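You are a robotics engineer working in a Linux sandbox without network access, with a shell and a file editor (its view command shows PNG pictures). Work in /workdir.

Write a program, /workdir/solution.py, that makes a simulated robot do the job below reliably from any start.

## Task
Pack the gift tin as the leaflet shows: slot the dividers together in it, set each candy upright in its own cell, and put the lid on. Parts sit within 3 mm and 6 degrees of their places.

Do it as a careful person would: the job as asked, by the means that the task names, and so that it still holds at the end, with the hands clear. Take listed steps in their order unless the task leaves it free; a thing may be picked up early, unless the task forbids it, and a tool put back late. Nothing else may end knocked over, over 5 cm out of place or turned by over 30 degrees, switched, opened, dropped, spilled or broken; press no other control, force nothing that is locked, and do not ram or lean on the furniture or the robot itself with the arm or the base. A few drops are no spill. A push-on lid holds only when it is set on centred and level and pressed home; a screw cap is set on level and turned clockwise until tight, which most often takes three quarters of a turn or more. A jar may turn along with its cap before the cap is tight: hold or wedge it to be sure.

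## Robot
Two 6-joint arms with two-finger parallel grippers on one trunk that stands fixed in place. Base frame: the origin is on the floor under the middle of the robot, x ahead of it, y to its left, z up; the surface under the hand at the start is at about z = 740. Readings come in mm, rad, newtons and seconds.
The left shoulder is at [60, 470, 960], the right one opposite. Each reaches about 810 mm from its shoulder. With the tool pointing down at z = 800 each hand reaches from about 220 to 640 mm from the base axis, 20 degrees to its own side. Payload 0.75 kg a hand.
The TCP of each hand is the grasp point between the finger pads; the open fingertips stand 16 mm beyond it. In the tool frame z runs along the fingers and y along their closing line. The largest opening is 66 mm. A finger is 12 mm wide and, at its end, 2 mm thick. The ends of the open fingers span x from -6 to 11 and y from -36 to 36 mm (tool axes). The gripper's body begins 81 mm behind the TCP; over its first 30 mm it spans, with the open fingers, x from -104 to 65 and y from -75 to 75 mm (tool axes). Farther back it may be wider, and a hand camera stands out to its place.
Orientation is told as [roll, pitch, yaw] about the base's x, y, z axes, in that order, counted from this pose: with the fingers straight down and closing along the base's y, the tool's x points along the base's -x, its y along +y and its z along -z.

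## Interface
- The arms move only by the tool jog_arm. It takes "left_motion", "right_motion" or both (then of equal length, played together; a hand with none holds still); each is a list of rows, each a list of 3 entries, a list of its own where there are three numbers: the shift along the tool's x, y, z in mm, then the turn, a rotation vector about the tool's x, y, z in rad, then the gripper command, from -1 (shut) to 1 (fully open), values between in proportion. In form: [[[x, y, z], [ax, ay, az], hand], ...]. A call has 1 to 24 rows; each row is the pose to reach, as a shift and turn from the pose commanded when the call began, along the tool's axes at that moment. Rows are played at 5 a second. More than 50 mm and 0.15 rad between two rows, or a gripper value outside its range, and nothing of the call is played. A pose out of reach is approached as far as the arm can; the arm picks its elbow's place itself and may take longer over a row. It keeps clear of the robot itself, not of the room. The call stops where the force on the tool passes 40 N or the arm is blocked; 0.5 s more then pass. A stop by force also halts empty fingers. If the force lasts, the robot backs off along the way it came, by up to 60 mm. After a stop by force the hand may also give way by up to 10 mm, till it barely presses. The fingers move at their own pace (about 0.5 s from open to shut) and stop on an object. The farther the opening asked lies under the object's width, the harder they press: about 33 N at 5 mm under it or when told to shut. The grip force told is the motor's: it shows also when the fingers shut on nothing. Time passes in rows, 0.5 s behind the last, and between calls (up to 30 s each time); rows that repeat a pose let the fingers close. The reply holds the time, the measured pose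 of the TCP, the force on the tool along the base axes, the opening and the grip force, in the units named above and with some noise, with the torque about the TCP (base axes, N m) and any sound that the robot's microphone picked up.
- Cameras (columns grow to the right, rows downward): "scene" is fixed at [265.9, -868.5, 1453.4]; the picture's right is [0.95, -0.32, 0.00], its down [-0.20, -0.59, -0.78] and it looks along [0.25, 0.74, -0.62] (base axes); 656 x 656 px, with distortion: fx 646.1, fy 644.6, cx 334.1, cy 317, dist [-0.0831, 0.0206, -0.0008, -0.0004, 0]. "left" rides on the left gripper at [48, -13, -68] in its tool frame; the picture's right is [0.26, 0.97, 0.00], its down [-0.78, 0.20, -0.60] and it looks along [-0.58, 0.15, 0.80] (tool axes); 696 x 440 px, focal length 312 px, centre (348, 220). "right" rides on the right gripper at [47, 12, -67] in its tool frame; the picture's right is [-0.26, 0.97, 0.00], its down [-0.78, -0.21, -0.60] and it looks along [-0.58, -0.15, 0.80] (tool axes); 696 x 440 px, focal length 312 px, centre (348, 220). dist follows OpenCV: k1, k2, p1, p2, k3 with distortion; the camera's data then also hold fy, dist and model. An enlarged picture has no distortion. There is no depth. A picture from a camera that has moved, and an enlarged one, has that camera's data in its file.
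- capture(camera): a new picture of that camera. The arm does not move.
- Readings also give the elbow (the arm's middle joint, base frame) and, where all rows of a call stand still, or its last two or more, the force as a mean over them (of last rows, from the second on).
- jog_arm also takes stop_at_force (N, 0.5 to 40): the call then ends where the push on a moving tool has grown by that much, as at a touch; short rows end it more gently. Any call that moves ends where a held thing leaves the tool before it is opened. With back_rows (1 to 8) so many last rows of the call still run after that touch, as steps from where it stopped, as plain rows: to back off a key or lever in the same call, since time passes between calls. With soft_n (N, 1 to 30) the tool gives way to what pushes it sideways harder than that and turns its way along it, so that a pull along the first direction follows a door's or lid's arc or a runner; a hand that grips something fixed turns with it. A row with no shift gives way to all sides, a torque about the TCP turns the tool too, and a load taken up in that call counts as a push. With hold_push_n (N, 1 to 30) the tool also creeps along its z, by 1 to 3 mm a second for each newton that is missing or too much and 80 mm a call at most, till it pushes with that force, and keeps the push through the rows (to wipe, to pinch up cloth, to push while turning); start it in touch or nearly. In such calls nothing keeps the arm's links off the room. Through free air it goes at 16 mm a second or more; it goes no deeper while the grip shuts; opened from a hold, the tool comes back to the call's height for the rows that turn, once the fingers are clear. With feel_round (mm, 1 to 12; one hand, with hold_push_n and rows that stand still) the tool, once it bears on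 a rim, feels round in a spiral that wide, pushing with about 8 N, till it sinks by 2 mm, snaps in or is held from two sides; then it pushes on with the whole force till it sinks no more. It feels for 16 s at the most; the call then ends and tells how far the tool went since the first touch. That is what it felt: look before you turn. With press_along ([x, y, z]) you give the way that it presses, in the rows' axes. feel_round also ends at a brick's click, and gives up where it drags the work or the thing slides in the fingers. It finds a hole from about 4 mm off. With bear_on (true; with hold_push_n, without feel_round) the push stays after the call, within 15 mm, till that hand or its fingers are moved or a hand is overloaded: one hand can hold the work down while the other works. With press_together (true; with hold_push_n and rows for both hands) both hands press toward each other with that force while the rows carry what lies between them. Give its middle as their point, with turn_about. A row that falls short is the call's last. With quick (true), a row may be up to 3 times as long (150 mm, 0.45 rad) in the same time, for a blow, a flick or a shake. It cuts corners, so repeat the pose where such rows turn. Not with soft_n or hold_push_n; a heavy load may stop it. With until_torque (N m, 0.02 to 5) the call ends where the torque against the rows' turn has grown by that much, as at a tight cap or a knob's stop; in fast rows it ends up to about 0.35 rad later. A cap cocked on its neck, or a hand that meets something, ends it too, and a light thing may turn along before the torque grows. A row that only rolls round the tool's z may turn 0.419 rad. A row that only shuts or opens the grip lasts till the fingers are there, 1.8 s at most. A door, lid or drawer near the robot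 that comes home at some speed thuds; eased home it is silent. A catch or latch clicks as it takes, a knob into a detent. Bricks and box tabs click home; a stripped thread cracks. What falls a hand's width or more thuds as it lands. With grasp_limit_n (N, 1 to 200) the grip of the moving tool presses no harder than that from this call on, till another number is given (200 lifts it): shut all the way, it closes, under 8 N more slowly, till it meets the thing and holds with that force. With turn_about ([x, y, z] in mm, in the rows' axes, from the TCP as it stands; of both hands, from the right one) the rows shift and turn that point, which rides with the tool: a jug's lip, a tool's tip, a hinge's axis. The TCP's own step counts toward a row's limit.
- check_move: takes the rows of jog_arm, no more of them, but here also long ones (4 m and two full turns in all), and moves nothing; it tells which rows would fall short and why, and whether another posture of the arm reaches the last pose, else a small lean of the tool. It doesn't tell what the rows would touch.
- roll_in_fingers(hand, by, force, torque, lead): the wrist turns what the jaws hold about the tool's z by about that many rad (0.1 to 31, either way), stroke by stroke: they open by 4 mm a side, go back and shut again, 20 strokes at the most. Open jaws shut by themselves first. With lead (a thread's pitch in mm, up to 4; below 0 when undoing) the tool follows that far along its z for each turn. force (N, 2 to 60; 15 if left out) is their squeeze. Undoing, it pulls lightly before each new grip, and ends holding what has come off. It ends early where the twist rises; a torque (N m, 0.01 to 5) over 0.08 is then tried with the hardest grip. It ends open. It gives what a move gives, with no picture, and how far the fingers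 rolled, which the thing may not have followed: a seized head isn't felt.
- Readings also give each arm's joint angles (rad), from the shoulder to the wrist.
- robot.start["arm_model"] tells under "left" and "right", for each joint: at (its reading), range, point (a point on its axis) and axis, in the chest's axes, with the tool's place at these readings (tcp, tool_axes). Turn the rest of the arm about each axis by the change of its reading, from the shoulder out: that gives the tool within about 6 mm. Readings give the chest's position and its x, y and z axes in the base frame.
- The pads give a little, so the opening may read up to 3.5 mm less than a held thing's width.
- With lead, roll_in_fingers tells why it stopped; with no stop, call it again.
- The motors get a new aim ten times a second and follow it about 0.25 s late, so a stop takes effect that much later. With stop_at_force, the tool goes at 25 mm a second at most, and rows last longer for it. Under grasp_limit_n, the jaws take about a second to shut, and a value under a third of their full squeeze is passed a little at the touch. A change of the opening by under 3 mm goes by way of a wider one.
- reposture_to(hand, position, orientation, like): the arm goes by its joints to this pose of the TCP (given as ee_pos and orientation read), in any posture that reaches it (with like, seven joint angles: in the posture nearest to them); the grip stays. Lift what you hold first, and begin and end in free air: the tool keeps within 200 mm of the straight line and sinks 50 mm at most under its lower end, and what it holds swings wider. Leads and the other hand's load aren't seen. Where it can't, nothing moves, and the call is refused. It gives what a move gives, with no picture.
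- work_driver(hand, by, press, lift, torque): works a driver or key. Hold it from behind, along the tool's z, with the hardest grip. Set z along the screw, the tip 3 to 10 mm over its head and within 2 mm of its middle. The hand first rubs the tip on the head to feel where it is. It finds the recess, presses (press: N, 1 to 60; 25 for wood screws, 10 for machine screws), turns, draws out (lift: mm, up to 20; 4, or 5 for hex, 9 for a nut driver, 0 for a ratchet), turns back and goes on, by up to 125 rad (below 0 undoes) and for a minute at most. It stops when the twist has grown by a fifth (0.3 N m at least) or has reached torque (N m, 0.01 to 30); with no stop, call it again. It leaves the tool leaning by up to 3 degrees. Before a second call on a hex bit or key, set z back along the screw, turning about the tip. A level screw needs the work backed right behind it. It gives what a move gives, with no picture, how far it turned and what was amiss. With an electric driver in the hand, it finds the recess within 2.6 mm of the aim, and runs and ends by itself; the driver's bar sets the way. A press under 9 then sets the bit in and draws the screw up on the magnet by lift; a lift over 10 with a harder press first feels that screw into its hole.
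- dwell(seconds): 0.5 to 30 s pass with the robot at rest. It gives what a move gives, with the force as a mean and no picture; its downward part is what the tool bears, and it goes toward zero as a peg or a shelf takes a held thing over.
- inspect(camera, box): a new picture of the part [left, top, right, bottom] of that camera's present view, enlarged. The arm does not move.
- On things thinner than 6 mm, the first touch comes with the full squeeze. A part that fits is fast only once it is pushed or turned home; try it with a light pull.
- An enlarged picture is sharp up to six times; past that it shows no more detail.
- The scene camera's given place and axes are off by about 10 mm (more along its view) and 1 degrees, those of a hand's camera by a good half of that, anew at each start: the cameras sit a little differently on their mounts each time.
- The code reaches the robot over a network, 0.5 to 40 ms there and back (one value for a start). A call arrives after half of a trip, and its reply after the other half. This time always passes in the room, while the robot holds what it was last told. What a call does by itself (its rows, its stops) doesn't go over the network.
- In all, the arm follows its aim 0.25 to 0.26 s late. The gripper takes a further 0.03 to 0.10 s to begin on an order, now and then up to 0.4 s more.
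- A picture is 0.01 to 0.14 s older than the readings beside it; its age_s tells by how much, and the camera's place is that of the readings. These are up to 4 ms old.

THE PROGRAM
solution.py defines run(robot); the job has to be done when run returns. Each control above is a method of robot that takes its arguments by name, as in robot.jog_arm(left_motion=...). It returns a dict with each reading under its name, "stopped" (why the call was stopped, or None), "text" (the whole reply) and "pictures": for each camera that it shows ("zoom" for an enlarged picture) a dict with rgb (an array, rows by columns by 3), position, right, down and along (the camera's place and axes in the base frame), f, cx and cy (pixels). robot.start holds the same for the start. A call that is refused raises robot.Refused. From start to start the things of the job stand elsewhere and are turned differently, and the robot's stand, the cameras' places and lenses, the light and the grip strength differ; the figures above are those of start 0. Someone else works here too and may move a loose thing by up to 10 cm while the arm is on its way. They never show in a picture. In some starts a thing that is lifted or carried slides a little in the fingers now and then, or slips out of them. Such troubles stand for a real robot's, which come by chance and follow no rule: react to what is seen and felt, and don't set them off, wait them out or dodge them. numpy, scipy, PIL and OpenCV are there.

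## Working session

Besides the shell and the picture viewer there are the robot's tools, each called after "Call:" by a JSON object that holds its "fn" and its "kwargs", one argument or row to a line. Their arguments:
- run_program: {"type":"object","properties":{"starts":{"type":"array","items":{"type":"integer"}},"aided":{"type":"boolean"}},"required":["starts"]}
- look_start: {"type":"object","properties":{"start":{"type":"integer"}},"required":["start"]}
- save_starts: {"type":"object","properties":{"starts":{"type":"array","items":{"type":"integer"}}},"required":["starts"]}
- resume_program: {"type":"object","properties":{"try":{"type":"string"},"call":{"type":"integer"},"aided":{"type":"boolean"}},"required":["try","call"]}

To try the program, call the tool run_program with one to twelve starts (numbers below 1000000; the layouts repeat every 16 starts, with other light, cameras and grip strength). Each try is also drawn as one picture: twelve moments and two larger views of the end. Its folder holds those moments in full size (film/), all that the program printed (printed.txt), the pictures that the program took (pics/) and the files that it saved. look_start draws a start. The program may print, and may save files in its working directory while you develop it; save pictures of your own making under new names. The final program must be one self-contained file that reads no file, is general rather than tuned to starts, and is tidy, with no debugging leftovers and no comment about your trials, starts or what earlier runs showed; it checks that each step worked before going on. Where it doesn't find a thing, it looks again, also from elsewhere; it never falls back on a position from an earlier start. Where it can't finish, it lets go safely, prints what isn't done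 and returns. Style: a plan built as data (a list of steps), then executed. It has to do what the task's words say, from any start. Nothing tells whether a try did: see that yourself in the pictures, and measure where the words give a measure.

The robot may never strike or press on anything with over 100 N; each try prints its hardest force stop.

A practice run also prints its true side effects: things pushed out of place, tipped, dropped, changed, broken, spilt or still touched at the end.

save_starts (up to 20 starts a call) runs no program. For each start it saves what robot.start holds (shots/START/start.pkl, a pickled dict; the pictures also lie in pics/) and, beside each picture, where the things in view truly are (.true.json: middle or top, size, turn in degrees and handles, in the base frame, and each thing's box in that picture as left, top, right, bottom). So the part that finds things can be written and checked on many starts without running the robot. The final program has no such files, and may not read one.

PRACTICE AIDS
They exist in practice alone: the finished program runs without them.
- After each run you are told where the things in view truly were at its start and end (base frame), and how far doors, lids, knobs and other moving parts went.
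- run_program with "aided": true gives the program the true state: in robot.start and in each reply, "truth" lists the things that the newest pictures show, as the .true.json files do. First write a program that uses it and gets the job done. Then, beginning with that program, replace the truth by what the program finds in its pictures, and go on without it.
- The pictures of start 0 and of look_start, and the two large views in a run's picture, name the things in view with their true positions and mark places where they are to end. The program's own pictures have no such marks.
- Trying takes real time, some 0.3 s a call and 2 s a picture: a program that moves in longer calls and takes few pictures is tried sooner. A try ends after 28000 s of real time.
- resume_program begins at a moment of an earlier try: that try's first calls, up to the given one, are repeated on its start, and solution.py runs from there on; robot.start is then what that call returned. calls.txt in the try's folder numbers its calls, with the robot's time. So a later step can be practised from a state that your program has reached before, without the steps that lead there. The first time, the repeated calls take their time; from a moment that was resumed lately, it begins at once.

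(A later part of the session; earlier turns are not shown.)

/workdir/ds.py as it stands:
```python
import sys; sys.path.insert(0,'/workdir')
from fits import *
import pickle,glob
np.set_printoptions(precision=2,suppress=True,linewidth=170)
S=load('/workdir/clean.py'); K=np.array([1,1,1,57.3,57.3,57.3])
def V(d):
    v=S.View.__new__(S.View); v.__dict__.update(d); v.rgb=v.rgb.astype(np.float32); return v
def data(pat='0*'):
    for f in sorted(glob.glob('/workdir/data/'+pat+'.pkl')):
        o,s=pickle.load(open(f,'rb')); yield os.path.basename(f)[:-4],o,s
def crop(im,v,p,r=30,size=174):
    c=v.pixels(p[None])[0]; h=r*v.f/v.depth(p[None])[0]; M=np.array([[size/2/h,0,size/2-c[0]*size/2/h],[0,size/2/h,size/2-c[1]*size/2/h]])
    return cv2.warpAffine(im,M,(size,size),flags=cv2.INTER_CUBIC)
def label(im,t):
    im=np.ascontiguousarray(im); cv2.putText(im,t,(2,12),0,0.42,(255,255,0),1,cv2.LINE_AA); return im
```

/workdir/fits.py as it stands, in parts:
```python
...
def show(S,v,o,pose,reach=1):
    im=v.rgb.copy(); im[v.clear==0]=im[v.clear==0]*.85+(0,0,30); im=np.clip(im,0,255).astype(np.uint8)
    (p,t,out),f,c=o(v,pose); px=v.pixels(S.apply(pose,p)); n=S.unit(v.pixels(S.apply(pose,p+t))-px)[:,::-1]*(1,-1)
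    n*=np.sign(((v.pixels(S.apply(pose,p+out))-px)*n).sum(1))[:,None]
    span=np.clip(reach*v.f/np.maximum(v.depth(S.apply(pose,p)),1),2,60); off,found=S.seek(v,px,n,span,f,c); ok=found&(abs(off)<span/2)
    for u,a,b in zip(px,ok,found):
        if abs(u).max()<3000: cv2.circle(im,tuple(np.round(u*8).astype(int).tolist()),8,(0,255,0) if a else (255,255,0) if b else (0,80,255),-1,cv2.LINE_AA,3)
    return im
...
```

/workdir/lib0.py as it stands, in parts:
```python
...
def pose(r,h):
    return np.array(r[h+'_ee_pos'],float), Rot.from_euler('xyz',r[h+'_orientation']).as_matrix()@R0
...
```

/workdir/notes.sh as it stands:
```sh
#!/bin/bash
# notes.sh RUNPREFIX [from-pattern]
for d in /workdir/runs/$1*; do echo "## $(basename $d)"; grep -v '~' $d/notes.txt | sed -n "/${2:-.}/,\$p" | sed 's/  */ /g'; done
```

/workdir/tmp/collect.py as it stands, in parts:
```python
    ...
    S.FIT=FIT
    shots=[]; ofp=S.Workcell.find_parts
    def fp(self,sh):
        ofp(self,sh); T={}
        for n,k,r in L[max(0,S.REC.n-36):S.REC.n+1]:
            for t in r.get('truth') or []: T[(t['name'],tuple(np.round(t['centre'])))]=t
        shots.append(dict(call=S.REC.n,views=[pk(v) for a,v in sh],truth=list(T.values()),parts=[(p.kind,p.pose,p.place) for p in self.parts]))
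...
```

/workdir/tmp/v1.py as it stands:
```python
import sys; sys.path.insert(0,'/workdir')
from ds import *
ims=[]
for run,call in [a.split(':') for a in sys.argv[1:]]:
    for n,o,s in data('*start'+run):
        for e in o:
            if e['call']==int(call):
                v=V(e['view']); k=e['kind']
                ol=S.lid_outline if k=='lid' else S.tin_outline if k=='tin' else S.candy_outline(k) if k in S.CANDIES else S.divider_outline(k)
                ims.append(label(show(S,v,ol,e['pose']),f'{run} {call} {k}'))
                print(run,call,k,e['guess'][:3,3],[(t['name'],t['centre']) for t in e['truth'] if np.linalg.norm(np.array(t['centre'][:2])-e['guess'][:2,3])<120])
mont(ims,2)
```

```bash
        self.go_for_view(arm, poses, detours - 8 * framed - 2 * np.minimum(clear, 0.6))
        return arm.look()

    def top_view(self, arm, points, distances):
        """Take an enlarged picture of these points, from as straight above them as may be."""
        arm.opening, target = FULL_OPENING, points.mean(0)
        poses = self.viewpoints(arm, target, distances)
        sights = np.array([(T @ arm.camera_mount())[:3, 3] - target for T in poses]).reshape(-1, 3)
        detours = np.array([norm(arm.joints(T) - arm.q) for T in poses])
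        self.go_for_view(arm, poses, 0.3 * detours + norm(sights[:, :2], axis=1) / 40 + sights[:, 2] / 200
                         - 15 * arm.sees(poses, points)[1])
        return arm.look(target + 1.12 * (points - target))

    # the survey

    def measure_fingers(self, arm):
        for opening in (28.0, FULL_OPENING):
            arm.set_opening(opening)
            view = arm.look()
            seen = fit_fingers(view, arm.tool, arm.width)
            if seen.share > 0.7:
                self.calibration.add_fingers(arm, view, seen)

    def scan(self, offset=0):
        """Pictures of the whole table, each with the arm that took it; offset varies their places."""
        shots = []
        for arm in self.arms:
            self.park(self.other(arm))
            for radius, bearings, height in SCAN:
                for bearing in bearings:
                    self.travel(arm, self.stance(arm, bearing + offset, radius, height - 6 * abs(offset)))
                    shots.append((arm, arm.look()))
        return shots

    def move_tin(self, pose):
        """Note a new pose of the tin; what is packed goes along."""
        pose = pose if (inv(self.tin.pose) @ pose)[0, 0] > 0 else pose @ HALF_TURN
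        for part in self.contents():
            part.pose = pose @ inv(self.tin.pose) @ part.pose
        self.tin.pose = pose

    def find_tin(self, view):
        """The tin in a picture that shows all of it, wherever it may have gone."""
        yaws = yaw_of(self.tin.pose) + np.arange(-44, 45, 4) * DEG
        guesses = [self.tin.pose, search([view], TIN_PATTERN, around(self.tin.pose, 130), yaws, 4)[0]]
        if not self.calibration.places:
            guesses.append(guesses[1] @ flat(0, 0, 0, 90 * DEG))
        return best(fit([view], guess, tin_outline, spread_of(15, 15, 4, 4), (24, 16, 10, 6, 4, 2, 1.5))
                    for guess in guesses)

    def calibrate(self, arm, count):
        """Learn an arm's errors from the views of the tin that teach the most."""
        arm.opening = FULL_OPENING
        for _ in range(count):
            poses = self.viewpoints(arm, raised(self.tin.pose, 20)[:3, 3], (230, 310, 390))
            if not poses:
                return
            self.go_for_view(arm, poses, [-self.calibration.doubt(arm, T, self.tin.pose) for T in poses])
            view = arm.look()
            seen = self.find_tin(view)
            LOG('   calib', arm.side, seen.matched, seen.share)
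            if seen.share > 0.72 and seen.matched > 100:
                self.move_tin(self.calibration.add_tin(arm, view, seen))

    def find_parts(self, shots):
        """Rebuild the list of loose things from pictures of the whole table."""
        for arm, view in shots:
            view.pose = arm.camera_at(view.joints)
        views = [view for _, view in shots]
        beside_tin = [view.without([self.tin], whole=True) for view in views]
        dividers = self.loose(*DIVIDER_LENGTH)
        if dividers:
            find_rack(beside_tin, self.rack, dividers)
        self.parts = [self.tin, self.rack, *dividers, *self.contents()]
        for kind, pattern in SEARCHES.items():
            if all(part.kind != kind for part in self.parts):
                self.parts.append(Part(kind, search(beside_tin, *pattern)[0] @ FOOTING.get(kind, np.eye(4))))
        self.parts += find_candies(views, self.parts)
        self.surveyed = True

    def miscounted(self):
        return any(sum(part.kind == kind for part in self.parts) != count for kind, count in CANDIES.items())

    def confirm(self, candy):
        """Look closely at a loose candy: correct its sort and pose, or strike it off."""
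        for arm in self.nearest_arms(candy.pose):
            if self.viewpoints(arm, candy.pose[:3, 3], (200, 260)):
                view = self.top_view(arm, apply(candy.pose, 2 * candy.hull() - (0, 0, 15)), (200, 260))
                kind, seen = identify(view, candy.pose, 12)
                LOG('   confirm', candy.kind, candy.pose[:2, 3], kind, seen.share)
                candy.kind, candy.pose = kind, levelled(seen.pose)
                if seen.share < 0.6:
                    self.parts.remove(candy)
                return

    def take_stock(self, shots):
        """Find the loose things; while the candies don't add up, look closer and from elsewhere."""
        for offset in (6, -4, None):
            self.find_parts(shots)
            for candy in self.loose(*CANDIES) if self.miscounted() else ():
                self.confirm(candy)
            STOCK(self)
            if not self.miscounted() or offset is None:
                return
            shots = shots + self.scan(offset)

    def survey(self):
        for arm in self.arms:
            arm.anchor()
            self.measure_fingers(arm)
        shots = self.scan()
        found = [search([view], TIN_PATTERN, WORK_AREA, np.arange(0, 180, 6) * DEG, 6) for _, view in shots]
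        self.tin.pose = max(found, key=lambda entry: entry[1])[0]
        for arm in self.nearest_arms(self.tin.pose):
            self.calibrate(arm, 6)
            for view in (view for taker, view in shots if taker is arm):
                view.pose = arm.camera_at(view.joints)
                seen = fit([view], self.tin.pose, tin_outline, spread_of(8, 8, 2, 2), (12, 8, 4, 2, 1.5))
                if seen.share > 0.8 and seen.matched > 100:
                    self.move_tin(self.calibration.add_tin(arm, view, seen))
        if not self.calibration.places:
            raise TinMissing('the tin is not in sight')
        self.take_stock(shots)

    # close looks

    def sight_tin(self, view, doubt):
        """Correct the tin's pose from a picture, given how far off it may be; tells whether it is seen."""
        if self.held:
            self.held.part.pose = self.held.arm.tool @ inv(self.held.grip)
            view = view.without([self.held.part])
        outline = functools.partial(tin_outline, inside=view.without(self.contents()))
        seen = fit([view], levelled(self.tin.pose, TABLE), outline, doubt * spread_of(4, 2, 0.8, 1.5),
                   (8 * doubt, 5 * doubt, 4, 3, 2, 1.5))
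        FIT('tin', seen, levelled(self.tin.pose, TABLE))
        if seen.share > 0.6 and seen.matched > 20:
            self.move_tin(seen.pose)
        return seen.share > 0.6

    def behold_tin(self, arm, near):
        """Correct the tin's pose from a picture of all of it, taken in a posture like this one."""
        if not self.sight_tin(self.overview(arm, near, apply(self.tin.pose, self.tin.hull() * (0.9, 0.9, 1))), 2):
            raise TinMissing('the tin is not where it was')

    def sight(self, part, view):
        """Correct the pose of a part from a close picture; tells whether it is seen."""
        if part is self.tin:
            return self.sight_tin(view, 1.5)
        if part.kind in CANDIES:
            seen = fit_candy([view], part.pose if part.packed else standing(part.pose, self.parts), part.kind, 12, 30)
        elif part.kind in DIVIDER_LENGTH and part.packed:
            seen = fit_divider([view], self.tin.pose @ part.place, part.kind, 0, 8, 0.3)
        elif part.kind in DIVIDER_LENGTH:
            seen = fit_divider([view], part.pose, part.kind, 10, 10, 2)
        elif part.packed:
            seen = fit([view], part.pose, lid_outline, spread_of(3, 4, 3, 2), (10, 6, 4, 2, 1))
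        else:
            seen = fit_lid(view, part.pose, 20)
        FIT(part.kind, seen, part.pose)
        if seen.share < 0.55 or seen.matched < 25:
            return False
        part.pose = seen.pose if part.packed else levelled(seen.pose)
        return True

    def sight_held(self):
        """Correct the grip from a picture of the part in the hand."""
        arm, part = self.held.arm, self.held.part
        part.pose = arm.tool @ inv(self.held.grip)
        if part.kind in CANDIES:
            view = arm.look(apply(part.pose, part.hull() * 1.3)).unmasked()
            seen = fit_candy([view], part.pose, part.kind, 6, 15)
        else:
            seen = fit([arm.look()], part.pose, lid_outline, spread_of(2, 3, 3, 3), (12, 8, 5, 3, 2, 1))
        FIT('held', seen, part.pose)
        if seen.share > 0.5:
            part.pose = seen.pose
            self.held.grip = inv(part.pose) @ arm.tool

    def audit(self, arm, parts):
        """Measure packed parts against the tin, from above; those that no view shows are struck off."""
        for taker, distances in ((arm, (270, 320)), (self.other(arm), (270, 320)), (arm, (220,))):
            view = self.top_view(taker, apply(self.tin.pose, TIN_TOP), distances)
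            if not self.sight_tin(view, 2):
                raise TinMissing('the tin is not where it was')
            parts = [part for part in parts if not self.sight(part, view)]
            if not parts:
                return
        self.parts = [part for part in self.parts if part not in parts]
        raise Trouble(f'the {parts[0].kind} is not in its place in the tin')

    def offset(self, part, place):
        """Shift and turn of a part from a place in the tin, in the axes of that place."""
        T = inv(self.tin.pose @ place) @ part.pose
        return twist(T if T[0, 0] > 0 else T @ HALF_TURN)

    def sits(self, part, strict):
        """Whether a packed part is at its place; if strict, with a margin for errors of measuring."""
        offset = self.offset(part, part.place)
        LOG('   sits', part.kind, offset * (1, 1, 1, 57, 57, 57))
        if part.kind == 'lid':
            return offset[2] < 4.5 and norm(offset[3:5]) < 2.2 * DEG
        shift, turn = (2.2, 4) if strict and part.kind in CANDIES else (2.9, 5.5)
        turn = {'long divider': 1.5, 'short divider': 3, 'truffle': 360}.get(part.kind, turn)
        return norm(offset[:2]) < shift and abs(offset[5]) < turn * DEG


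E
cat > src/p8_job.py <<'E'
# ----------------------------------------------------------------------------------- the job

# Where successive attempts aim, in mm from the measured place.
SIDESTEPS = ((0, 0), (0, 0), (0, 1.5), (0, -1.5), (4, 0), (-4, 0), (0, 3), (0, -3))
LID_SIDESTEPS = ((0, 0), (0, 0), (2, 0), (-2, 0), (0, 2), (0, -2), (2, 2), (-2, -2), (2, -2), (-2, 2))


class Packer(Workcell):

    def locate(self, transfer):
        """Measure a part for its grip, and stand over it with open fingers."""
        arm, part, before = transfer.arm, transfer.part, transfer.part.pose
        large = part.kind in DIVIDER_LENGTH or part.kind == 'lid'
        self.park(self.other(arm))
        if large:
            arm.opening = FULL_OPENING
            seen = self.sight(part, self.overview(arm, before @ transfer.grip, apply(before, part.hull() * (1.1, 1, 1))))
        arm.opening = approach_opening(part)
        if not large or seen:
            self.travel(arm, raised(part.pose @ transfer.grip, HANDLING[part.kind].hover))
        if not (seen if large else self.sight(part, arm.look())):
            raise Trouble(f'the {part.kind} is not where it was')
        if part.packed and part.kind in CANDIES:
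            measured = part.pose
            self.move_tin(frame(measured[:3, 3] - before[:3, 3]) @ self.tin.pose)
            part.pose = measured

    def pick(self, transfer):
        arm, part, handling = transfer.arm, transfer.part, HANDLING[transfer.part.kind]
        self.locate(transfer)
        grip = part.pose @ transfer.grip
        arm.poise(grip, handling.hover, 0.7 * DEG)
        if not arm.glide(grip) and arm.tool[2, 3] > grip[2, 3] + 3:
            raise Trouble(f'the fingers met something on the way to the {part.kind}')
        before = arm.tool
        arm.set_opening(0, grasp_limit_n=handling.squeeze)
        LOG('   gripped', part.kind, arm.width, twist(inv(grip) @ before) * (1, 1, 1, 57, 57, 57), twist(inv(before) @ arm.tool)[:3])
        if not holds(arm, part):
            raise Trouble(f'the {part.kind} is not in the fingers')
        transfer.origin, transfer.grip = copy.copy(part), centred(inv(part.pose) @ arm.tool, part.kind)
        part.place, self.held = None, transfer
        arm.rise(45 if self.tin.margin(part.pose[:3, 3]) < 0 and part is not self.tin else 25)

    def release(self):
        held, self.held = self.held, None
        held.part.pose, held.part.place = levelled(held.arm.tool @ inv(held.grip), held.goal[2, 3]), held.place
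        LOG('   put', held.part.kind, twist(inv(held.goal) @ held.arm.tool @ inv(held.grip)) * (1, 1, 1, 57, 57, 57), held.arm.load)
        if held.arm.load > 1.5 and (held.part.kind not in CANDIES or held.place is None):
            held.arm.shift((0, 0, min(held.arm.load, 20)))
        held.arm.set_opening(HANDLING[held.part.kind].release)
        held.arm.rise(50)

    def destination(self):
        """The tool pose that brings the held part to its goal."""
        if self.held.place is not None:
            self.held.goal = self.tin.pose @ self.held.place
        return self.held.goal @ self.held.grip

    def set_down(self, attempt=0):
        """Stand the held part on the table or the tray."""
        arm, final = self.held.arm, self.destination()
        self.travel(arm, raised(final, 24))
        arm.poise(final, 24, 0.7 * DEG)
        arm.glide(raised(final, -3), 2.5)
        if arm.tool[2, 3] > final[2, 3] + 6:
            raise Trouble(f'the {self.held.part.kind} met something on the way down')

    def set_in_cell(self, attempt):
        """Lower a candy into its cell; one that is only being put right needs no new sight of the tin."""
        arm, rise, afresh = self.held.arm, TIN_HEIGHT + 10, attempt > 0 or not self.held.origin.packed
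        if afresh:
            self.behold_tin(arm, self.destination())
        self.travel(arm, raised(self.destination(), rise))
        if self.held.grip[2, 0] > -0.1:
            self.sight_held()
        if afresh:
            before = self.tin.pose
            self.sight_tin(arm.look(), 0.5)
            LOG('   hover', twist(inv(before @ self.held.place) @ self.tin.pose @ self.held.place) * (1, 1, 1, 57, 57, 57))
        final = self.destination()
        arm.poise(final, rise, 0.7 * DEG)
        arm.glide(raised(final, 2.5), 2.5)
        if arm.tool[2, 3] > final[2, 3] + 6:
            raise Trouble(f'the {self.held.part.kind} met something on the way down')
        arm.trim(final, 0.5, onward=False)

    def astray(self, goal):
        """How far the ends of the held divider lie to the side of a goal."""
        offset = twist(inv(goal) @ self.held.arm.tool @ inv(self.held.grip))
        return abs(offset[1]) + abs(offset[5]) * (TIN[0] if self.held.part.kind == 'long divider' else CELL[1] / 2)

    def lower_askew(self, final, height, force):
        """Take the held divider down past the rim, turned so that its ends clear the walls.

        Returns the roll, in degrees, that turns it square again.
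        """
        arm, rise = self.held.arm, TIN_HEIGHT + 26
        self.travel(arm, raised(final, rise))
        arm.poise(final, rise, 0.4 * DEG)
        arm.glide(raised(final, TIN_HEIGHT + 13))
        ENDS(self, 'rim')
        error, roll = gap(final, arm.tool)[5] / DEG, -math.copysign(22, arm.q[5])
        arm.shift((0, 0, 0), (roll, roll))
        arm.glide(raised(final, height), force)
        return -roll - error

    def level_divider(self):
        """Press the held divider on what is under it, so that it lies level in the fingers again."""
        arm, final = self.held.arm, self.destination()
        ground = 0 if self.held.part.kind == 'long divider' else DIVIDER_HEIGHT
        self.lower_askew(final, ground - 8, 5)
        ENDS(self, 'levelled')
        arm.rise(50)

    def slot_in(self, attempt):
        """Lower a divider askew past the rim, then square into its slots; each attempt aims anew."""
        arm = self.held.arm
        if attempt % 2:
            self.level_divider()
        self.behold_tin(arm, self.destination())
        self.destination()
        aim = self.held.goal @ frame((*SIDESTEPS[attempt % len(SIDESTEPS)], 0))
        final = aim @ self.held.grip
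        arm.shift((0, 0, 0), [self.lower_askew(final, TIN_HEIGHT - 7, 3)] * 2)
        ENDS(self, 'inside')
        arm.glide(raised(final, 22))
        ENDS(self, 'gate')
        along = (inv(aim) @ arm.tool @ inv(self.held.grip))[0, 3]
        arm.trim(aim @ frame((along, 0, 0)) @ self.held.grip)
        ENDS(self, 'trimmed')
        if self.astray(aim) > 2.2:
            raise Trouble('the divider is off its slots')
        if not arm.glide(raised(final, 11), 2.2, 2):
            ENDS(self, 'caught')
            arm.shift((0, 0, 0), 1.5 * np.array([1, 1, -1, -1, 0, 0]))
            ENDS(self, 'wiggled')
        arm.glide(raised(final, -3), 5)
        ENDS(self, 'touch')
        if arm.tool[2, 3] > final[2, 3] + 5.5:
            raise Trouble('the divider does not go in')
        arm.glide(raised(final, -5), 7)
        ENDS(self, 'home')
        self.sight_tin(arm.look(), 1)
        self.destination()
        ENDS(self, 'seen')
        if self.astray(self.held.goal) > 3.5:
            raise Trouble('the divider went past its slots')

    def press_on(self, attempt):
        """Set the lid on the tin, which is seen through its window, and press it home."""
        arm, rise = self.held.arm, 36
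        self.sight_held()
        self.behold_tin(arm, self.destination())
        self.travel(arm, raised(self.destination(), rise))
        self.sight_held()
        before = self.tin.pose
        self.sight_tin(arm.look(), 0.5)
        LOG('   hover', twist(inv(before) @ self.tin.pose) * (1, 1, 1, 57, 57, 57))
        final = frame((*LID_SIDESTEPS[attempt % len(LID_SIDESTEPS)], 0)) @ self.destination()
        arm.poise(final, rise, 0.4 * DEG)
        arm.glide(raised(final, 16))
        arm.trim(final)
        LIDLOG(self, 'trimmed')
        arm.glide(raised(final, -4), 5, 3)
        LIDLOG(self, 'touch')
        if arm.tool[2, 3] > final[2, 3] + 2:
            arm.shift((0, 0, 0), 2 * np.array([1, 1, -1, -1, 0, 0]))
            arm.glide(raised(final, -4), 7, 2)
            LIDLOG(self, 'wiggled')
        self.sight_held()
        LIDLOG(self, 'seen')
        offset = self.offset(self.held.part, self.held.place)
        if offset[2] > 4 or norm(offset[3:5]) > 2.5 * DEG:
            raise Trouble('the lid rests on the rim')
        arm.glide(raised(final, -20), 15)
        LIDLOG(self, 'pressed')

    def carry_out(self, transfer):
        if transfer is None:
            raise Trouble('no grip reaches both places')
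        kind = transfer.part.kind
        LOG('transfer', transfer.arm.side, kind, transfer.part.pose[:2, 3], '->', transfer.goal[:2, 3], 'lean', round(-math.degrees(math.asin(transfer.grip[2, 0]))), transfer.arm.joints(transfer.goal @ transfer.grip))
        self.pick(transfer)
        lower = (self.set_down if transfer.place is None else self.set_in_cell if kind in CANDIES
                 else self.press_on if kind == 'lid' else self.slot_in)
        for attempt in range(12):
            try:
                lower(attempt)
                return self.release()
            except Trouble as trouble:
                LOG('TROUBLE', trouble)
                if not self.held or not holds(transfer.arm, transfer.part):
                    raise
                transfer.arm.rise(50)
                if isinstance(trouble, TinMissing):
                    self.calibrate(self.other(transfer.arm), 2)
        raise Trouble(f'the {kind} cannot be set down')

    def bring_tin(self):
        """Take the tin to where both arms reach into it."""
        station = stations(self.tin, self.arms, self.parts)[0]
        if station is self.tin.pose:
            return
        for candy in in_the_way(station, self.parts):
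            self.carry_out(plan_restaging(self.arms, candy, [], self.parts, [Part('tin', station)]))
        self.carry_out(plan_transfer(self.arms, self.tin, [station], self.parts))
        for arm in self.arms:
            self.calibrate(arm, 5)

    def check(self, transfer):
        """Look at a part that has just been packed, and at the candies beside it."""
        arm, part = transfer.arm, transfer.part
        if part.kind != 'lid':
            self.audit(arm, [other for other in self.contents() if other is part or other.kind in CANDIES])
        elif not self.sight(part, self.overview(arm, part.pose @ transfer.grip, apply(part.pose, part.hull()))):
            self.parts.remove(part)
            raise Trouble('the lid is not on the tin')
        HOOK('packed', self, transfer)

    def fill(self, kind, place):
        """See to it that a part of this kind sits at a place in the tin."""
        for attempt in range(8):
            there = [part for part in self.contents() if part.kind == kind and apart(part.place, place) < 1]
            if there and self.sits(there[0], strict=attempt < 4):
                return
            if not there + self.loose(kind):
                raise Trouble(f'no {kind} is in sight')
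            goals = turned(kind, self.tin.pose @ place)
            transfer = plan_packing(self.arms, there or self.loose(kind), goals, self.parts)
            if transfer and apart(transfer.goal, goals[0]) < 1:
                transfer.place = inv(self.tin.pose) @ transfer.goal
            self.carry_out(transfer)
            if transfer.part.packed:
                self.check(transfer)
        raise Trouble(f'the {kind} does not stay at its place')

    def pack(self, kind, column, row):
        self.fill(kind, flat(column * CELL[0], row * CELL[1], TIN_FLOOR, 90 * DEG * (kind == 'short divider')))

    def close(self):
        self.fill('lid', frame((0, 0, LID_SEAT)))

    def clear_hands(self):
        """Stand whatever is held back where it came from, and lift both hands away, open."""
        held = self.held
        if held and holds(held.arm, held.part):
            held.goal, held.place = held.origin.pose, None
            self.travel(held.arm, raised(self.destination(), 50))
            held.arm.poise(self.destination(), 50, 0.7 * DEG)
            held.arm.glide(raised(self.destination(), -3))
            self.release()
        self.held = None
        for arm in self.arms:
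            if arm.opening == 0:
                arm.set_opening(arm.width + 6)
            if arm.tool[2, 3] < TABLE + 100:
                arm.rise(50)
        for arm in self.arms:
            self.park(arm)
            arm.set_opening(FULL_OPENING)

    def recover(self):
        """Let go, and look at the whole table afresh."""
        self.clear_hands()
        if self.surveyed:
            for arm in self.arms:
                arm.anchor()
            self.calibrate(self.nearest_arms(self.tin.pose)[0], 2)
            self.take_stock(self.scan())


DIVIDER_STEPS = [('pack', 'long divider', 0, 0.5), ('pack', 'long divider', 0, -0.5),
                 ('pack', 'short divider', 0.5, 0), ('pack', 'short divider', -0.5, 0)]
CANDY_STEPS = [('pack', 'praline', -1, 1), ('pack', 'praline', -1, 0),
               ('pack', 'praline', 1, 0), ('pack', 'praline', 1, -1),
               ('pack', 'chocolate', 1, 1), ('pack', 'chocolate', -1, -1),
               ('pack', 'divinity', 0, 1), ('pack', 'divinity', 0, -1),
               ('pack', 'truffle', 0, 0)]

# The candies' steps come twice: the second round puts right any that a neighbour has disturbed.
PLAN = [('survey',), ('bring_tin',), *DIVIDER_STEPS, *CANDY_STEPS, *CANDY_STEPS, ('close',), ('clear_hands',)]


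def run(robot):
    packer = Packer(robot)
    for action, *arguments in PLAN:
        getattr(packer, action)(*arguments)
E
cat > tmp/e7.py <<'E'
import sys; sys.path.insert(0,'/workdir')
from sub import *
sub('p3_vision.py','''    def without(self, parts):
        """The same view with these parts masked out."""''','''    def without(self, parts, whole=False):
        """The same view with these parts masked out; if whole, with their hollows too."""''')
sub('p3_vision.py',"for piece in part.opaque():","for piece in [part.hull()] if whole else part.opaque():")
sub('p4_parts.py',"LEAFLET_LEAN = 27 * DEG\n","TIN_TOP = np.vstack([corners(*[(-side, 0, side) for side in TIN], [TIN_HEIGHT]),\n                     corners(*[(-side, 0, side) for side in CELL], [CANDY_HEIGHT])])\n")
sub('p4_parts.py',"np.arange(-20, 21, 2) * DEG, 4)}\n","np.arange(-20, 21, 2) * DEG, 4)}\nFOOTING = {'leaflet': frame(rotation=spin(1, 27 * DEG)) @ frame((50, 0, 0))}     # it leans back\n")
sub('p2_arm.py',"return np.array(shares).T","return np.reshape(shares, (-1, 2)).T")
E
python tmp/e7.py; cat >> dev_run.py <<'E'
def STOCK(P): LOG('   stock',*[f'{p.kind[:4]}{p.pose[:2,3].round().astype(int)}' for p in P.loose(*CANDIES)],'MISCOUNT'*P.miscounted())
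E
python build.py dev_run.py dbg.py
python - <<'E'
s=open('/workdir/tmp/w2.py').read()
i=s.index("        ts=[t for t"); j=s.index("    return st[:2,3]")
s=s[:i]+"""        pre=''
        for _ in range(3):
            t=plan_packing(arms,cs,G,parts)
            if not t: break
            t.part.pose=t.goal
            if apart(t.goal,goal)<1: break
            pre+='*'+d(t)
        if not t: out.append(k[0]+':'+pre+'FAIL'); p=cs[0]; p.pose=goal; p.place=np.eye(4); continue
        t.part.place=np.eye(4); out.append(k[0]+':'+pre+d(t))
        if k in CANDIES and not plan_packing(arms,[t.part],G,parts): out.append('NORESEAT')
"""+s[j:]
s=s.replace("parts+[ghost])","parts,[ghost])").replace("t.grip[0,2]*0+(t.grip[2,0])","-t.grip[2,0]").replace("+'(%.0f)'%t.score","")
open('/workdir/tmp/w2.py','w').write(s)
E
cat tools.py | head -8; (timeout 560 python tmp/w2.py 0 > tmp/o0.txt 2>&1 &  timeout 560 python tmp/w2.py 1 > tmp/o1.txt 2>&1; wait); sort -n tmp/o0.txt tmp/o1.txt
```

```text
import sys; sys.path.insert(0,'/workdir')
import clean as C
from clean import *
from dev import mont, pickle, glob, json
from replay import Fake, Done
np.set_printoptions(precision=2,suppress=True,linewidth=170)
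def truths(log,upto=None):
    T={}
0 [350. -30.] 5 clear:r-10 tin:r0 l:l-15 l:l-5 s:l5 s:l-15 p:r-20 p:r-10 p:r-20 p:r-20 c:r-20 c:r-20 d:r0 d:*r30r-10 t:r-20 l:l25 14
1 [350. -50.] 2 clear:r0 tin:r10 l:l-10 l:r25 s:l-20 s:l-15 p:r-20 p:r0 p:r0 p:r-20 c:r-20 c:r-20 d:r-10 d:r-20 t:r-10 l:l35 14
2 [360. -30.] 8 tin:r0 l:l-10 l:l-20 s:l-15 s:l10 p:r-20 p:r0 p:r-10 p:r-20 c:r-20 c:*r30r-20 d:r-10 d:*r30r0 t:r-20 l:l20 15
3 [360.   0.] 107 clear:r-20 clear:r0 clear:r0 tin:l0 l:l5 l:l5 s:l0 s:l-10 p:r-10 p:r-10 p:r-20 p:r-20 c:r-10 c:r-20 d:r0 d:r-20 t:r-10 l:l30 19
4 [360.   0.] 3 clear:r-20 clear:r0 clear:r-20 tin:l20 l:l-15 l:l0 s:l0 s:l-10 p:r-10 p:r-20 p:r0 p:r-20 c:r-10 c:r-20 d:r0 d:r-20 t:r-20 l:l15 19
5 [350.   0.] 87 clear:r0 clear:r-10 tin:r30 l:l-10 l:l0 s:l-10 s:l0 p:l-20 p:r-20 p:r0 p:r-20 c:r-20 c:*r-20r-20 d:r-20 d:*l40r-10 t:r0 l:l10 19
6 [360.   0.] 3 clear:r-20 clear:r0 tin:r30 l:l0 l:l-15 s:l-10 s:l0 p:r-20 p:r0 p:r10 p:r-10 c:r-20 c:r-10 d:r-20 d:*r-20r0 t:r-10 l:l20 17
7 [350.  50.] 0 clear:r30 clear:r-20 tin:l-10 l:l0 l:l0 s:l0 s:l0 p:r-10 p:l-10 p:r-20 p:*r30r-20 c:r-10 c:*l40l-10 d:r-10 d:r-20 t:r-20 l:l35 17
8 [360.   0.] 178 clear:r-20 clear:r-20 clear:r0 tin:l-10 l:l-15 l:l0 s:l0 s:l-10 p:r-10 p:r-10 p:r0 p:*r-20r-20 c:r-10 c:r-20 d:r-10 d:r-20 t:r-10 l:l15 18
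9 [360.   0.] 165 clear:r-10 tin:r0 l:l0 l:l10 s:l-15 s:l0 p:r-20 p:r0 p:r-10 p:r-20 c:r-20 c:*l45l-20 d:r-20 d:r0 t:r-10 l:l20 16
10 [360.   0.] 12 clear:r-20 tin:l20 l:l-10 l:l0 s:l0 s:l10 p:r-10 p:l-10 p:r-10 p:r-20 c:r-10 c:r-20 d:r0 d:r-20 t:*r30r-20 l:l35 16
11 [350.  50.] 1 clear:l-20 clear:r-10 tin:l0 l:l0 l:l0 s:l0 s:l0 p:r-10 p:r-20 p:r-20 p:r-20 c:r-10 c:*r-10l10 d:r-10 d:l-20 t:r-20 l:l15 18
12 [340.  60.] 94 clear:r-20 clear:r0 clear:r-20 tin:l0 l:l0 l:l0 s:l0 s:l0 p:*l40l-20 p:r-20 p:r0 p:*r30r-10 c:r-20 c:r30 d:l-20 d:r0 t:r-20 l:l30 32
13 [360.   0.] 74 tin:r0 l:l-15 l:l0 s:l15 s:l0 p:l-20 p:r-20 p:r-10 p:r-20 c:r-10 c:*r30r-20 d:r-10 d:*r-20r0 t:r-10 l:l20 15
14 [360.   0.] 91 clear:r-20 clear:r0 clear:r-10 tin:l20 l:l-10 l:l0 s:l-15 s:l0 p:r-20 p:r-20 p:r0 p:r-10 c:r-20 c:*r45r-10 d:r-20 d:r0 t:r-10 l:l5 19
15 [350.  50.] 0 clear:r-10 clear:r-20 tin:l0 l:l0 l:l0 s:l0 s:l0 p:r-20 p:r-20 p:r-20 p:*l40l10 c:*r40l-20 c:r-10 d:r-20 d:*l40r0 t:r-20 l:l15 19
```

Call:
{"fn": "run_program", "kwargs": {
  "starts": [32,39],
  "aided": true
}}

```text
start 32: the program ran to its end; ended at 1907 s after 1267 calls; force stops 0; side effects: none; picture: runs/032_start32/film.png
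truly, at the start (base frame, mm): gift tin middle [433.0, -62.0, 761.0], turned -175.0 degrees; short divider middle [373.0, 235.0, 756.0], turned 26.0 degrees; long divider middle [391.0, 199.0, 756.0], turned 26.0 degrees; short divider middle [409.0, 163.0, 756.0], turned 26.0 degrees; long divider middle [426.0, 128.0, 756.0], turned 26.0 degrees; pecan praline middle [280.0, -129.0, 755.0], turned 19.0 degrees; divinity candy middle [620.0, -111.0, 755.0], turned 171.0 degrees; pecan chocolate middle [330.0, -189.0, 755.0], turned 9.0 degrees; pecan praline middle [623.0, -277.0, 755.0], turned 93.0 degrees; foil truffle middle [613.0, -176.0, 755.0], turned 64.0 degrees; pecan praline middle [405.0, -375.0, 759.0], turned -55.0 degrees; pecan chocolate middle [668.0, -411.0, 755.0], turned 76.0 degrees; divinity candy middle [313.0, -318.0, 755.0], turned -92.0 degrees; pecan praline middle [697.0, -480.0, 755.0], turned 6.0 degrees; window lid middle [630.0, 202.0, 759.0], turned -90.0 degrees; divider block middle [400.0, 181.0, 747.0], turned -64.0 degrees
truly, at the end (base frame, mm): gift tin middle [342.0, -30.0, 761.0], turned -174.0 degrees; short divider middle [314.0, -33.0, 753.0], turned -84.0 degrees; long divider middle [346.0, -56.0, 753.0], turned -173.0 degrees; short divider middle [372.0, -27.0, 753.0], turned 96.0 degrees; long divider middle [340.0, -3.0, 753.0], turned -174.0 degrees; pecan praline middle [401.0, -24.0, 758.0], turned -174.0 degrees; divinity candy middle [348.0, -83.0, 758.0], turned 7.0 degrees; pecan chocolate middle [394.0, 30.0, 758.0], turned -170.0 degrees; pecan praline middle [278.0, 16.0, 758.0], turned -175.0 degrees; foil truffle middle [341.0, -29.0, 758.0], turned 157.0 degrees; pecan praline middle [284.0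, -37.0, 758.0], turned -172.0 degrees; pecan chocolate middle [289.0, -90.0, 758.0], turned 7.0 degrees; divinity candy middle [336.0, 24.0, 758.0], turned -174.0 degrees; pecan praline middle [407.0, -76.0, 758.0], turned 6.0 degrees; window lid middle [343.0, -29.0, 790.0], turned -174.0 degrees; sign post middle [433.0, 552.0, 788.0], turned -90.0 degrees
calls 1267 pics 271 cpu 58

start 39: the program ran to its end; ended at 581 s after 298 calls; force stops 0; side effects: none; picture: runs/032_start39/film.png
truly, at the start (base frame, mm): gift tin middle [561.0, 142.0, 761.0], turned -180.0 degrees; short divider middle [424.0, 405.0, 756.0], turned -20.0 degrees; long divider middle [410.0, 367.0, 756.0], turned -20.0 degrees; short divider middle [397.0, 329.0, 756.0], turned -20.0 degrees; long divider middle [383.0, 292.0, 756.0], turned -20.0 degrees; pecan praline middle [434.0, -324.0, 755.0], turned -172.0 degrees; divinity candy middle [654.0, -320.0, 755.0], turned 134.0 degrees; pecan chocolate middle [386.0, 111.0, 755.0], turned -65.0 degrees; pecan praline middle [535.0, -158.0, 759.0], turned -110.0 degrees; foil truffle middle [316.0, 69.0, 755.0], turned -164.0 degrees; pecan praline middle [314.0, -74.0, 755.0], turned 98.0 degrees; pecan chocolate middle [598.0, 1.0, 755.0], turned 25.0 degrees; divinity candy middle [572.0, -89.0, 759.0], turned 3.0 degrees; pecan praline middle [685.0, -229.0, 755.0], turned -56.0 degrees; window lid middle [734.0, 407.0, 759.0], turned -4.0 degrees; divider block middle [404.0, 348.0, 747.0], turned -110.0 degrees
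truly, at the end (base frame, mm): gift tin middle [561.0, 142.0, 761.0], turned -180.0 degrees; short divider middle [424.0, 405.0, 756.0], turned -20.0 degrees; long divider middle [410.0, 367.0, 756.0], turned -20.0 degrees; short divider middle [397.0, 329.0, 756.0], turned -20.0 degrees; long divider middle [383.0, 292.0, 756.0], turned -20.0 degrees; pecan praline middle [434.0, -324.0, 755.0], turned -172.0 degrees; divinity candy middle [654.0, -320.0, 755.0], turned 134.0 degrees; pecan chocolate middle [386.0, 111.0, 755.0], turned -65.0 degrees; pecan praline middle [535.0, -158.0, 759.0], turned -110.0 degrees; foil truffle middle [316.0, 69.0, 755.0], turned -164.0 degrees; pecan praline middle [314.0, -74.0, 755.0], turned 98.0 degrees; pecan chocolate middle [598.0, 1.0, 755.0], turned 25.0 degrees; divinity candy middle [572.0, -89.0, 759.0], turned 3.0 degrees; pecan praline middle [685.0, -229.0, 755.0], turned -56.0 degrees; window lid middle [734.0, 407.0, 759.0], turned -4.0 degrees; divider block middle [404.0, 348.0, 747.0], turned -110.0 degrees
~~~^^^^^^^^^^^^^^^^^^^^^^^^^^^^^^^^^^^^^^^^^^^^^^^^^^^^^^^^^^^^^^^^^^^^^^^^^^
  File "solution.py", line 1705, in carry_out
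    self.pick(transfer)
    ~~~~~~~~~^^^^^^^^^^
  File "solution.py", line 1552, in pick
    self.locate(transfer)
    ~~~~~~~~~~~^^^^^^^^^^
  File "solution.py", line 1544, in locate
    raise Trouble(f'the {part.kind} is not where it was')
<run_path>.Trouble: the chocolate is not where it was

calls 298 pics 119 cpu 34
```

```bash
cd /workdir; ./notes.sh 032_start39 | cut -c1-260; ./notes.sh 032_start32 | grep -E 'TROUBLE|transfer|sits|TRUE|stock|confirm' | cut -c1-330
```

```text
## 032_start39
[0] == survey
[72] calib left 303 0.81
[75] calib left 197 0.91
[77] calib left 198 0.92
[79] calib left 230 0.9
[81] calib left 162 0.87
[83] calib left 262 0.92
[87] calib right 191 0.93
[89] calib right 223 0.89
[91] calib right 195 0.91
[93] calib right 183 0.81
[95] calib right 202 0.92
[97] calib right 219 0.88
[97] rack long divider 330 0.79
[97] rack short divider 297 0.88
[97] rack long divider 358 0.87
[97] rack short divider 341 0.88
[97] stock choc[382 109] pral[ 533 -161] divi[ 652 -323] truf[314 68] divi[569 -90] pral[ 433 -328] pral[ 683 -231] pral[312 -75] choc[594 -3] 
[97] == bring_tin
[97] transfer right chocolate [382.37 109.25] -> [ 430. -140.] lean 30 [ 0.5 0.77 1.47 0.67 0.99 -1.98]
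[99] fit chocolate 26 0.43 [-1.6 2.14 0. -0. -0. 0.96]
[99] TROUBLE! the chocolate is not where it was
[109] calib left 256 0.84
[112] calib left 345 0.83
[168] rack long divider 331 0.86
[168] rack short divider 293 0.82
[168] rack long divider 322 0.82
[168] rack short divider 295 0.77
[173] confirm chocolate [382.84 108.71] chocolate 0.98
[177] confirm praline [ 533.01 -160.96] praline 1.0
[179] confirm divinity [ 651.84 -323.47] divinity 1.0
[183] confirm truffle [313.91 67.27] truffle 0.7
[188] confirm praline [311.73 -75.55] praline 1.0
[191] confirm divinity [568.1 -90.61] divinity 1.0
[193] confirm praline [ 433.16 -328.16] praline 1.0
[195] confirm praline [ 682.6 -229.85] praline 1.0
[197] confirm divinity [595.01 -1.85] chocolate 1.0
[197] stock choc[382 111] pral[ 531 -162] divi[ 649 -324] truf[313 68] pral[311 -78] divi[567 -92] pral[ 429 -329] pral[ 681 -232] choc[594 -2] 
[197] transfer right chocolate [382.49 111.23] -> [ 430. -140.] lean 30 [ 0.51 0.82 1.36 0.62 1.11 -2.07]
[200] fit chocolate 28 0.47 [-0.52 0.8 0. -0. -0. 2.52]
[200] TROUBLE! the chocolate is not where it was
[209] calib left 206 0.94
[211] calib left 238 0.92
[265] rack long divider 290 0.75
[265] rack short divider 297 0.83
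[265] rack long divider 289 0.74
[265] rack short divider 277 0.73
[270] confirm chocolate [382.79 108.78] chocolate 0.98
[274] confirm praline [ 532.61 -160.84] praline 1.0
[276] confirm divinity [ 651.68 -323.03] divinity 1.0
[280] confirm truffle [314.03 67.35] truffle 0.95
[285] confirm divinity [568.21 -90.4 ] divinity 1.0
[287] confirm praline [ 433.21 -328.03] praline 1.0
[291] confirm praline [ 682.23 -229.68] praline 1.0
[293] confirm praline [312.91 -74.14] praline 1.0
[295] confirm divinity [595.35 -1.24] chocolate 1.0
[295] stock choc[382 111] pral[ 531 -162] divi[ 649 -324] truf[313 69] divi[567 -90] pral[ 430 -326] pral[ 681 -232] pral[310 -78] choc[594 -2] 
[295] transfer right chocolate [382.27 111.07] -> [ 430. -140.] lean 30 [ 0.51 0.82 1.36 0.62 1.11 -2.07]
[298] fit chocolate 31 0.52 [-0.22 1.25 0. -0. -0. 6.63]
[298] TROUBLE! the chocolate is not where it was
[298] TRUE
[102] confirm praline [ 626.72 -292.91] praline 1.0
[106] confirm chocolate [ 668.75 -427.72] chocolate 1.0
[108] confirm truffle [ 617.76 -189.75] truffle 0.7
[112] confirm praline [ 695.79 -496.64] praline 1.0
[114] confirm divinity [ 625.23 -126.39] divinity 1.0
[116] confirm praline [ 406.51 -386. ] praline 1.0
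[118] confirm chocolate [ 335.45 -198.72] chocolate 1.0
[120] confirm praline [ 286.46 -136.73] praline 1.0
[122] confirm divinity [ 315.63 -327.61] divinity 1.0
[126] confirm divinity [453.68 467.16] praline 0.1
[128] confirm praline [503.76 462.31] divinity 0.25
[128] stock pral[ 626 -292] choc[ 667 -428] truf[ 618 -192] pral[ 695 -496] divi[ 625 -126] pral[ 404 -387] choc[ 333 -200] pral[ 284 -139] divi[ 313 -328] 
[128] transfer right praline [ 284. -139.14] -> [ 310. -260.] lean -10 [0.64 0.42 2.08 0.21 0.77 0.58]
[162] transfer right tin [440.42 -72.36] -> [350. -40.] lean 0 [0.87 0.63 1.62 0.06 0.88 0.86]
[213] transfer left long divider [437. 116.94] -> [347.74 -12.81] lean -10 [-1.09 0.91 1.1 0.23 1.13 1.9 ]
[269] TRUE long[0 1](0.3 -0.6 z13 y0 t0)
[269] sits long divider [ 0. 0.19 0. -0. -0. 0.05]
[269] transfer left long divider [403.88 190.12] -> [349.39 -65.6 ] lean -20 [-1.19 1.09 0.77 0.42 1.25 1.76]
[340] TRUE long[ 0 -1](-0.4 -0.4 z13 y0 t0) long[0 1](0.4 0.4 z13 y0 t0)
[340] sits long divider [-0. 0.27 0. 0. -0. 0. ]
[340] transfer left short divider [420.2 153.29] -> [379.4 -37.24] lean -15 [-0.96 0.93 1.07 -0.11 0.98 -2.52]
[395] TRUE shor[1 0](0.7 -0.6 z13 y90 t0)
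[395] sits short divider [-0. -0.89 0. -0. -0. 0.24]
[395] transfer left short divider [386.24 226.18] -> [321.63 -40.5 ] lean 10 [-1.07 0.88 1.16 -0.04 1. 0.48]
[451] TRUE shor[-1 0](1.1 -1.5 z13 y90 t0) shor[1 0](0.8 0.4 z13 y91 t1)
[451] sits short divider [ 0. 0.61 -0. 0. 0. -0.15]
[451] transfer right praline [ 625.51 -291.78] -> [287.66 9.08] lean -20 [1. 0.8 1.35 0.48 0.93 1.61]
[490] TRUE pral[-1 1](-1.0 -0.9 z18 y0 t0)
[490] sits praline [-0.39 -0.43 0. -0.21 -0.06 -0.76]
[490] transfer right praline [ 403.52 -386.63] -> [292.19 -45.18] lean -10 [0.99 0.7 1.51 0.29 0.92 1.53]
[527] TRUE pral[-1 1](-1.0 -0.9 z18 y0 t0) pral[-1 0](0.4 -0.9 z18 y2 t0)
[527] sits praline [-0.47 0.18 0. 0.1 0.17 1.08]
[527] transfer right praline [ 307.03 -261.49] -> [408.58 -36.54] lean -10 [ 0.94 0.85 1.21 -0.08 0.96 -2.14]
[565] TRUE pral[1 0](-0.5 -0.1 z18 y0 t0) pral[-1 1](-1.0 -0.9 z18 y0 t0) pral[-1 0](0.4 -0.9 z18 y2 t0)
[565] sits praline [-0.25 0.3 -0. -0.01 -0.06 -0.15]
[565] transfer right praline [ 694.85 -495.99] -> [412.58 -88.65] lean -20 [ 0.97 0.86 1.23 -0.32 1.13 -1.14]
[606] TRUE pral[1 0](-0.5 -0.1 z18 y0 t0) pral[-1 1](-1.0 -0.9 z18 y0 t0) pral[-1 0](0.4 -0.9 z18 y2 t0) pral[ 1 -1](-1.1 0.1 z18 y-3 t0)
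[606] sits praline [-1.52 0.62 0. 0.02 0.01 -3.44]
[606] transfer right chocolate [ 332.65 -200.12] -> [404.36 17.46] lean -20 [ 0.99 0.85 1.25 -0.06 0.69 -2.79]
[609] TROUBLE! the chocolate is not where it was
[680] confirm chocolate [ 668.52 -427.44] chocolate 1.0
[682] confirm truffle [ 619.79 -190.71] truffle 0.58
[684] confirm divinity [ 625.83 -126.37] divinity 1.0
[686] confirm chocolate [ 273.72 -281.16] chocolate 0.98
[688] confirm divinity [ 315.68 -327. ] divinity 1.0
[691] confirm divinity [455.28 465.03] praline 0.07
[691] stock choc[ 668 -428] divi[ 625 -127] choc[ 274 -283] divi[ 315 -328] MISCOUNT
[747] confirm truffle [ 619.22 -191.25] truffle 0.57
[751] confirm divinity [ 668.11 -427.05] chocolate 1.0
[753] confirm divinity [ 626.62 -124.95] divinity 1.0
[755] confirm divinity [ 316.06 -327.54] divinity 1.0
[757] confirm chocolate [ 274.85 -280.23] chocolate 0.95
[760] confirm divinity [455.28 465.03] praline 0.03
[760] stock choc[ 668 -428] divi[ 626 -127] divi[ 315 -329] choc[ 273 -283] MISCOUNT
[816] confirm truffle [ 619.22 -191.25] truffle 0.57
[820] confirm divinity [ 668.11 -427.05] chocolate 1.0
[822] confirm divinity [ 626.62 -124.95] divinity 1.0
[824] confirm divinity [ 316.06 -327.54] divinity 1.0
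[826] confirm chocolate [ 274.85 -280.23] chocolate 1.0
[829] confirm praline [455.67 462.22] praline 0.15
[831] confirm praline [503.8 461.71] praline 0.25
[831] stock choc[ 668 -428] divi[ 626 -127] divi[ 315 -329] choc[ 273 -283] MISCOUNT
[831] transfer right chocolate [ 273.39 -283.07] -> [404.48 17.92] lean -20 [ 0.98 0.85 1.24 -0.05 0.7 -2.8 ]
[872] TRUE choc[1 1](3.1 -1.5 z18 y-2 t0)
[872] sits chocolate [-3.78 2.57 -0. 0.04 -0.05 -2.71]
[872] transfer right chocolate [406.36 19.21] -> [402.35 21.4 ] lean 20 [0.97 0.85 1.25 0.06 0.68 0.06]
[906] TRUE choc[1 1](-0.7 0.9 z18 y4 t0)
[906] sits chocolate [ 0.3 0.04 0. 0.15 -0.43 1.62]
[906] transfer right chocolate [ 667.55 -428.47] -> [295.51 -96.4 ] lean -20 [1.01 0.81 1.32 0.07 1.34 0.1 ]
[947] TRUE choc[1 1](-0.7 0.9 z18 y4 t0) choc[-1 -1](0.9 1.1 z18 y2 t0)
[947] sits chocolate [ 0.91 1.14 0. 0.01 -0.01 -2.82]
[947] transfer right divinity [ 315.08 -328.67] -> [344.01 15.61] lean -10 [1. 0.87 1.17 0.21 0.97 2.28]
[987] TRUE divi[0 1](-0.3 1.0 z18 y0 t0)
[987] sits divinity [-0.25 0.52 -0. -0.19 -0.03 0.02]
[987] transfer right divinity [ 625.71 -127.03] -> [354.39 -91.4 ] lean -20 [ 0.94 0.94 1.07 0. 1.46 -0.13]
[1026] TRUE divi[ 0 -1](0.4 -0.0 z18 y1 t0) divi[0 1](-0.3 1.0 z18 y0 t0)
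[1026] sits divinity [-0.04 0.48 -0. -0.12 0.05 0.56]
[1026] TROUBLE! no truffle is in sight
[1094] confirm truffle [ 619.64 -190.81] truffle 0.68
[1098] confirm divinity [455.97 465.29] divinity 0.22
[1098] stock truf[ 618 -190] 
[1098] transfer right truffle [ 618.01 -189.59] -> [349.04 -37.32] lean -20 [0.87 0.71 1.54 0.49 0.72 1.93]
[1143] TRUE foil[0 0](-0.9 1.1 z18 y-29 t0)
[1143] sits truffle [-0.04 0.97 -0. -0. 0.05 0.4 ]
[1143] sits praline [ 0.24 -0.64 0. -0.21 -0.06 -1.16]
[1143] sits praline [-0.53 0.36 0. 0.1 0.17 0.84]
[1143] sits praline [-0.45 1. -0. -0.01 -0.06 -0.41]
[1143] sits praline [-1.58 -0.41 -0. 0.02 0.01 -4.26]
[1143] transfer right praline [410.87 -86.57] -> [412.41 -86. ] lean -20 [ 0.96 0.86 1.23 -0.3 1.13 -1.17]
[1177] TRUE pral[1 0](0.6 -0.2 z18 y0 t0) pral[-1 1](-0.2 -0.9 z18 y-1 t0) pral[-1 0](0.3 -0.9 z18 y2 t0) pral[ 1 -1](0.2 0.9 z18 y0 t0)
[1177] sits praline [ 0.21 -0.2 0. -0.68 -0.37 -0.23]
[1177] sits chocolate [ 0.27 0.02 0.01 0.15 -0.43 2.6 ]
[1177] sits chocolate [ 0.9 0.67 0. 0.01 -0.01 5.16]
[1177] transfer right chocolate [296.54 -95.28] -> [295.71 -96.03] lean -20 [1.01 0.82 1.31 0.07 1.34 0.1 ]
[1210] TRUE choc[1 1](-0.7 0.9 z18 y4 t0) choc[-1 -1](-0.3 -0.8 z18 y1 t0)
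[1210] sits chocolate [-0.47 -0.35 0. -0.13 0.42 -3.52]
[1210] sits divinity [-0.19 0.42 -0. -0.2 -0.03 -0.19]
[1210] sits divinity [-0.17 0.45 -0. -0.12 0.05 0.57]
[1210] sits truffle [ 0.4 2.02 -0. -0. 0.05 0.44]
[1210] transfer left lid [642. 188.] -> [348.36 -38.15] lean 30 [-0.91 0.77 1.32 -0.53 0.85 1.27]
[1241] TRUE wind[0 0](1.1 0.9 z64 y1 t1)
[1250] TRUE wind[0 0](0.0 0.0 z50 y0 t0)
[1251] TRUE wind[0 0](0.0 0.0 z50 y0 t0)
[1258] TRUE wind[0 0](0.9 -1.1 z50 y0 t0)
[1263] TRUE wind[0 0](1.1 0.9 z50 y0 t0)
[1263] sits lid [ 0.32 -1.92 -0.2 0.57 0.05 -0.01]
[1267] TRUE shor[-1 0](1.2 -0.1 z13 y90 t0) long[ 0 -1](1.3 0.4 z13 y1 t0) shor[1 0](0.8 -0.2 z13 y90 t1) long[0 1](0.8 0.4 z13 y0 t0) pral[1 0](0.6 -0.2 z18 y0 t0) divi[ 0 -1](0.4 -0.0 z18 y1 t0) choc[1 1](-0.7 0.9 z18 y4 t0) pral[-1 1](-0.2 -0.9 z18 y-1 t0) foil[0 0](-0.9 1.1 z18 y-29 t0) pral[-1 0](0.3 -0.9 z18 y2 t0) choc[-1
```

```bash
cd /workdir; cp solution.py tmp/sol032.py; sed -i 's/    shots=\[\]; ofp=S.Workcell.find_parts/    oi=S.identify\n    def ident(view,guess,reach):\n        k,r=oi(view,guess,reach)\n        if reach==12: out.append(dict(what="confirm",call=S.REC.n,view=pk(view),guess=guess,pose=r.pose,matched=r.matched,insight=r.in_sight,truth=S.REC.truth,kind=k,packed=False,doubt=None,tin=None,parts=[],held=None))\n        return k,r\n    S.identify=ident\n    shots=[]; ofp=S.Workcell.find_parts/; s/max(0,S.REC.n-36)/max(0,S.REC.n-56)/' tmp/collect.py; (python tmp/collect.py /workdir/tmp/sol032.py 032 0 & python tmp/collect.py /workdir/tmp/sol032.py 032 1; wait); python tmp/v1.py 39:99 39:200 32:682 39:173 >/dev/null; cp tmp/a.png tmp/b.png; cat > tmp/v3.py <<'E'
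import sys; sys.path.insert(0,'/workdir')
from ds import *
for n,o,s in data('032_start32'):
    e=[e for e in o if e['call']==1177 and e['what']=='tin'][0]; v=V(e['view']); print(v.f,v.pose[:3,3]-e['pose'][:3,3])
    im=show(S,v,S.tin_outline,e['pose'],1.5); cv2.imwrite('/workdir/tmp/a.png',cv2.resize(im,None,fx=2,fy=2,interpolation=cv2.INTER_CUBIC)[...,::-1])
E
python tmp/v3.py
```

```text
032_start39 21 3 298 299
032_start32 183 5 1267 1268
515.7 [  5.46 -37.7  355.07]
```

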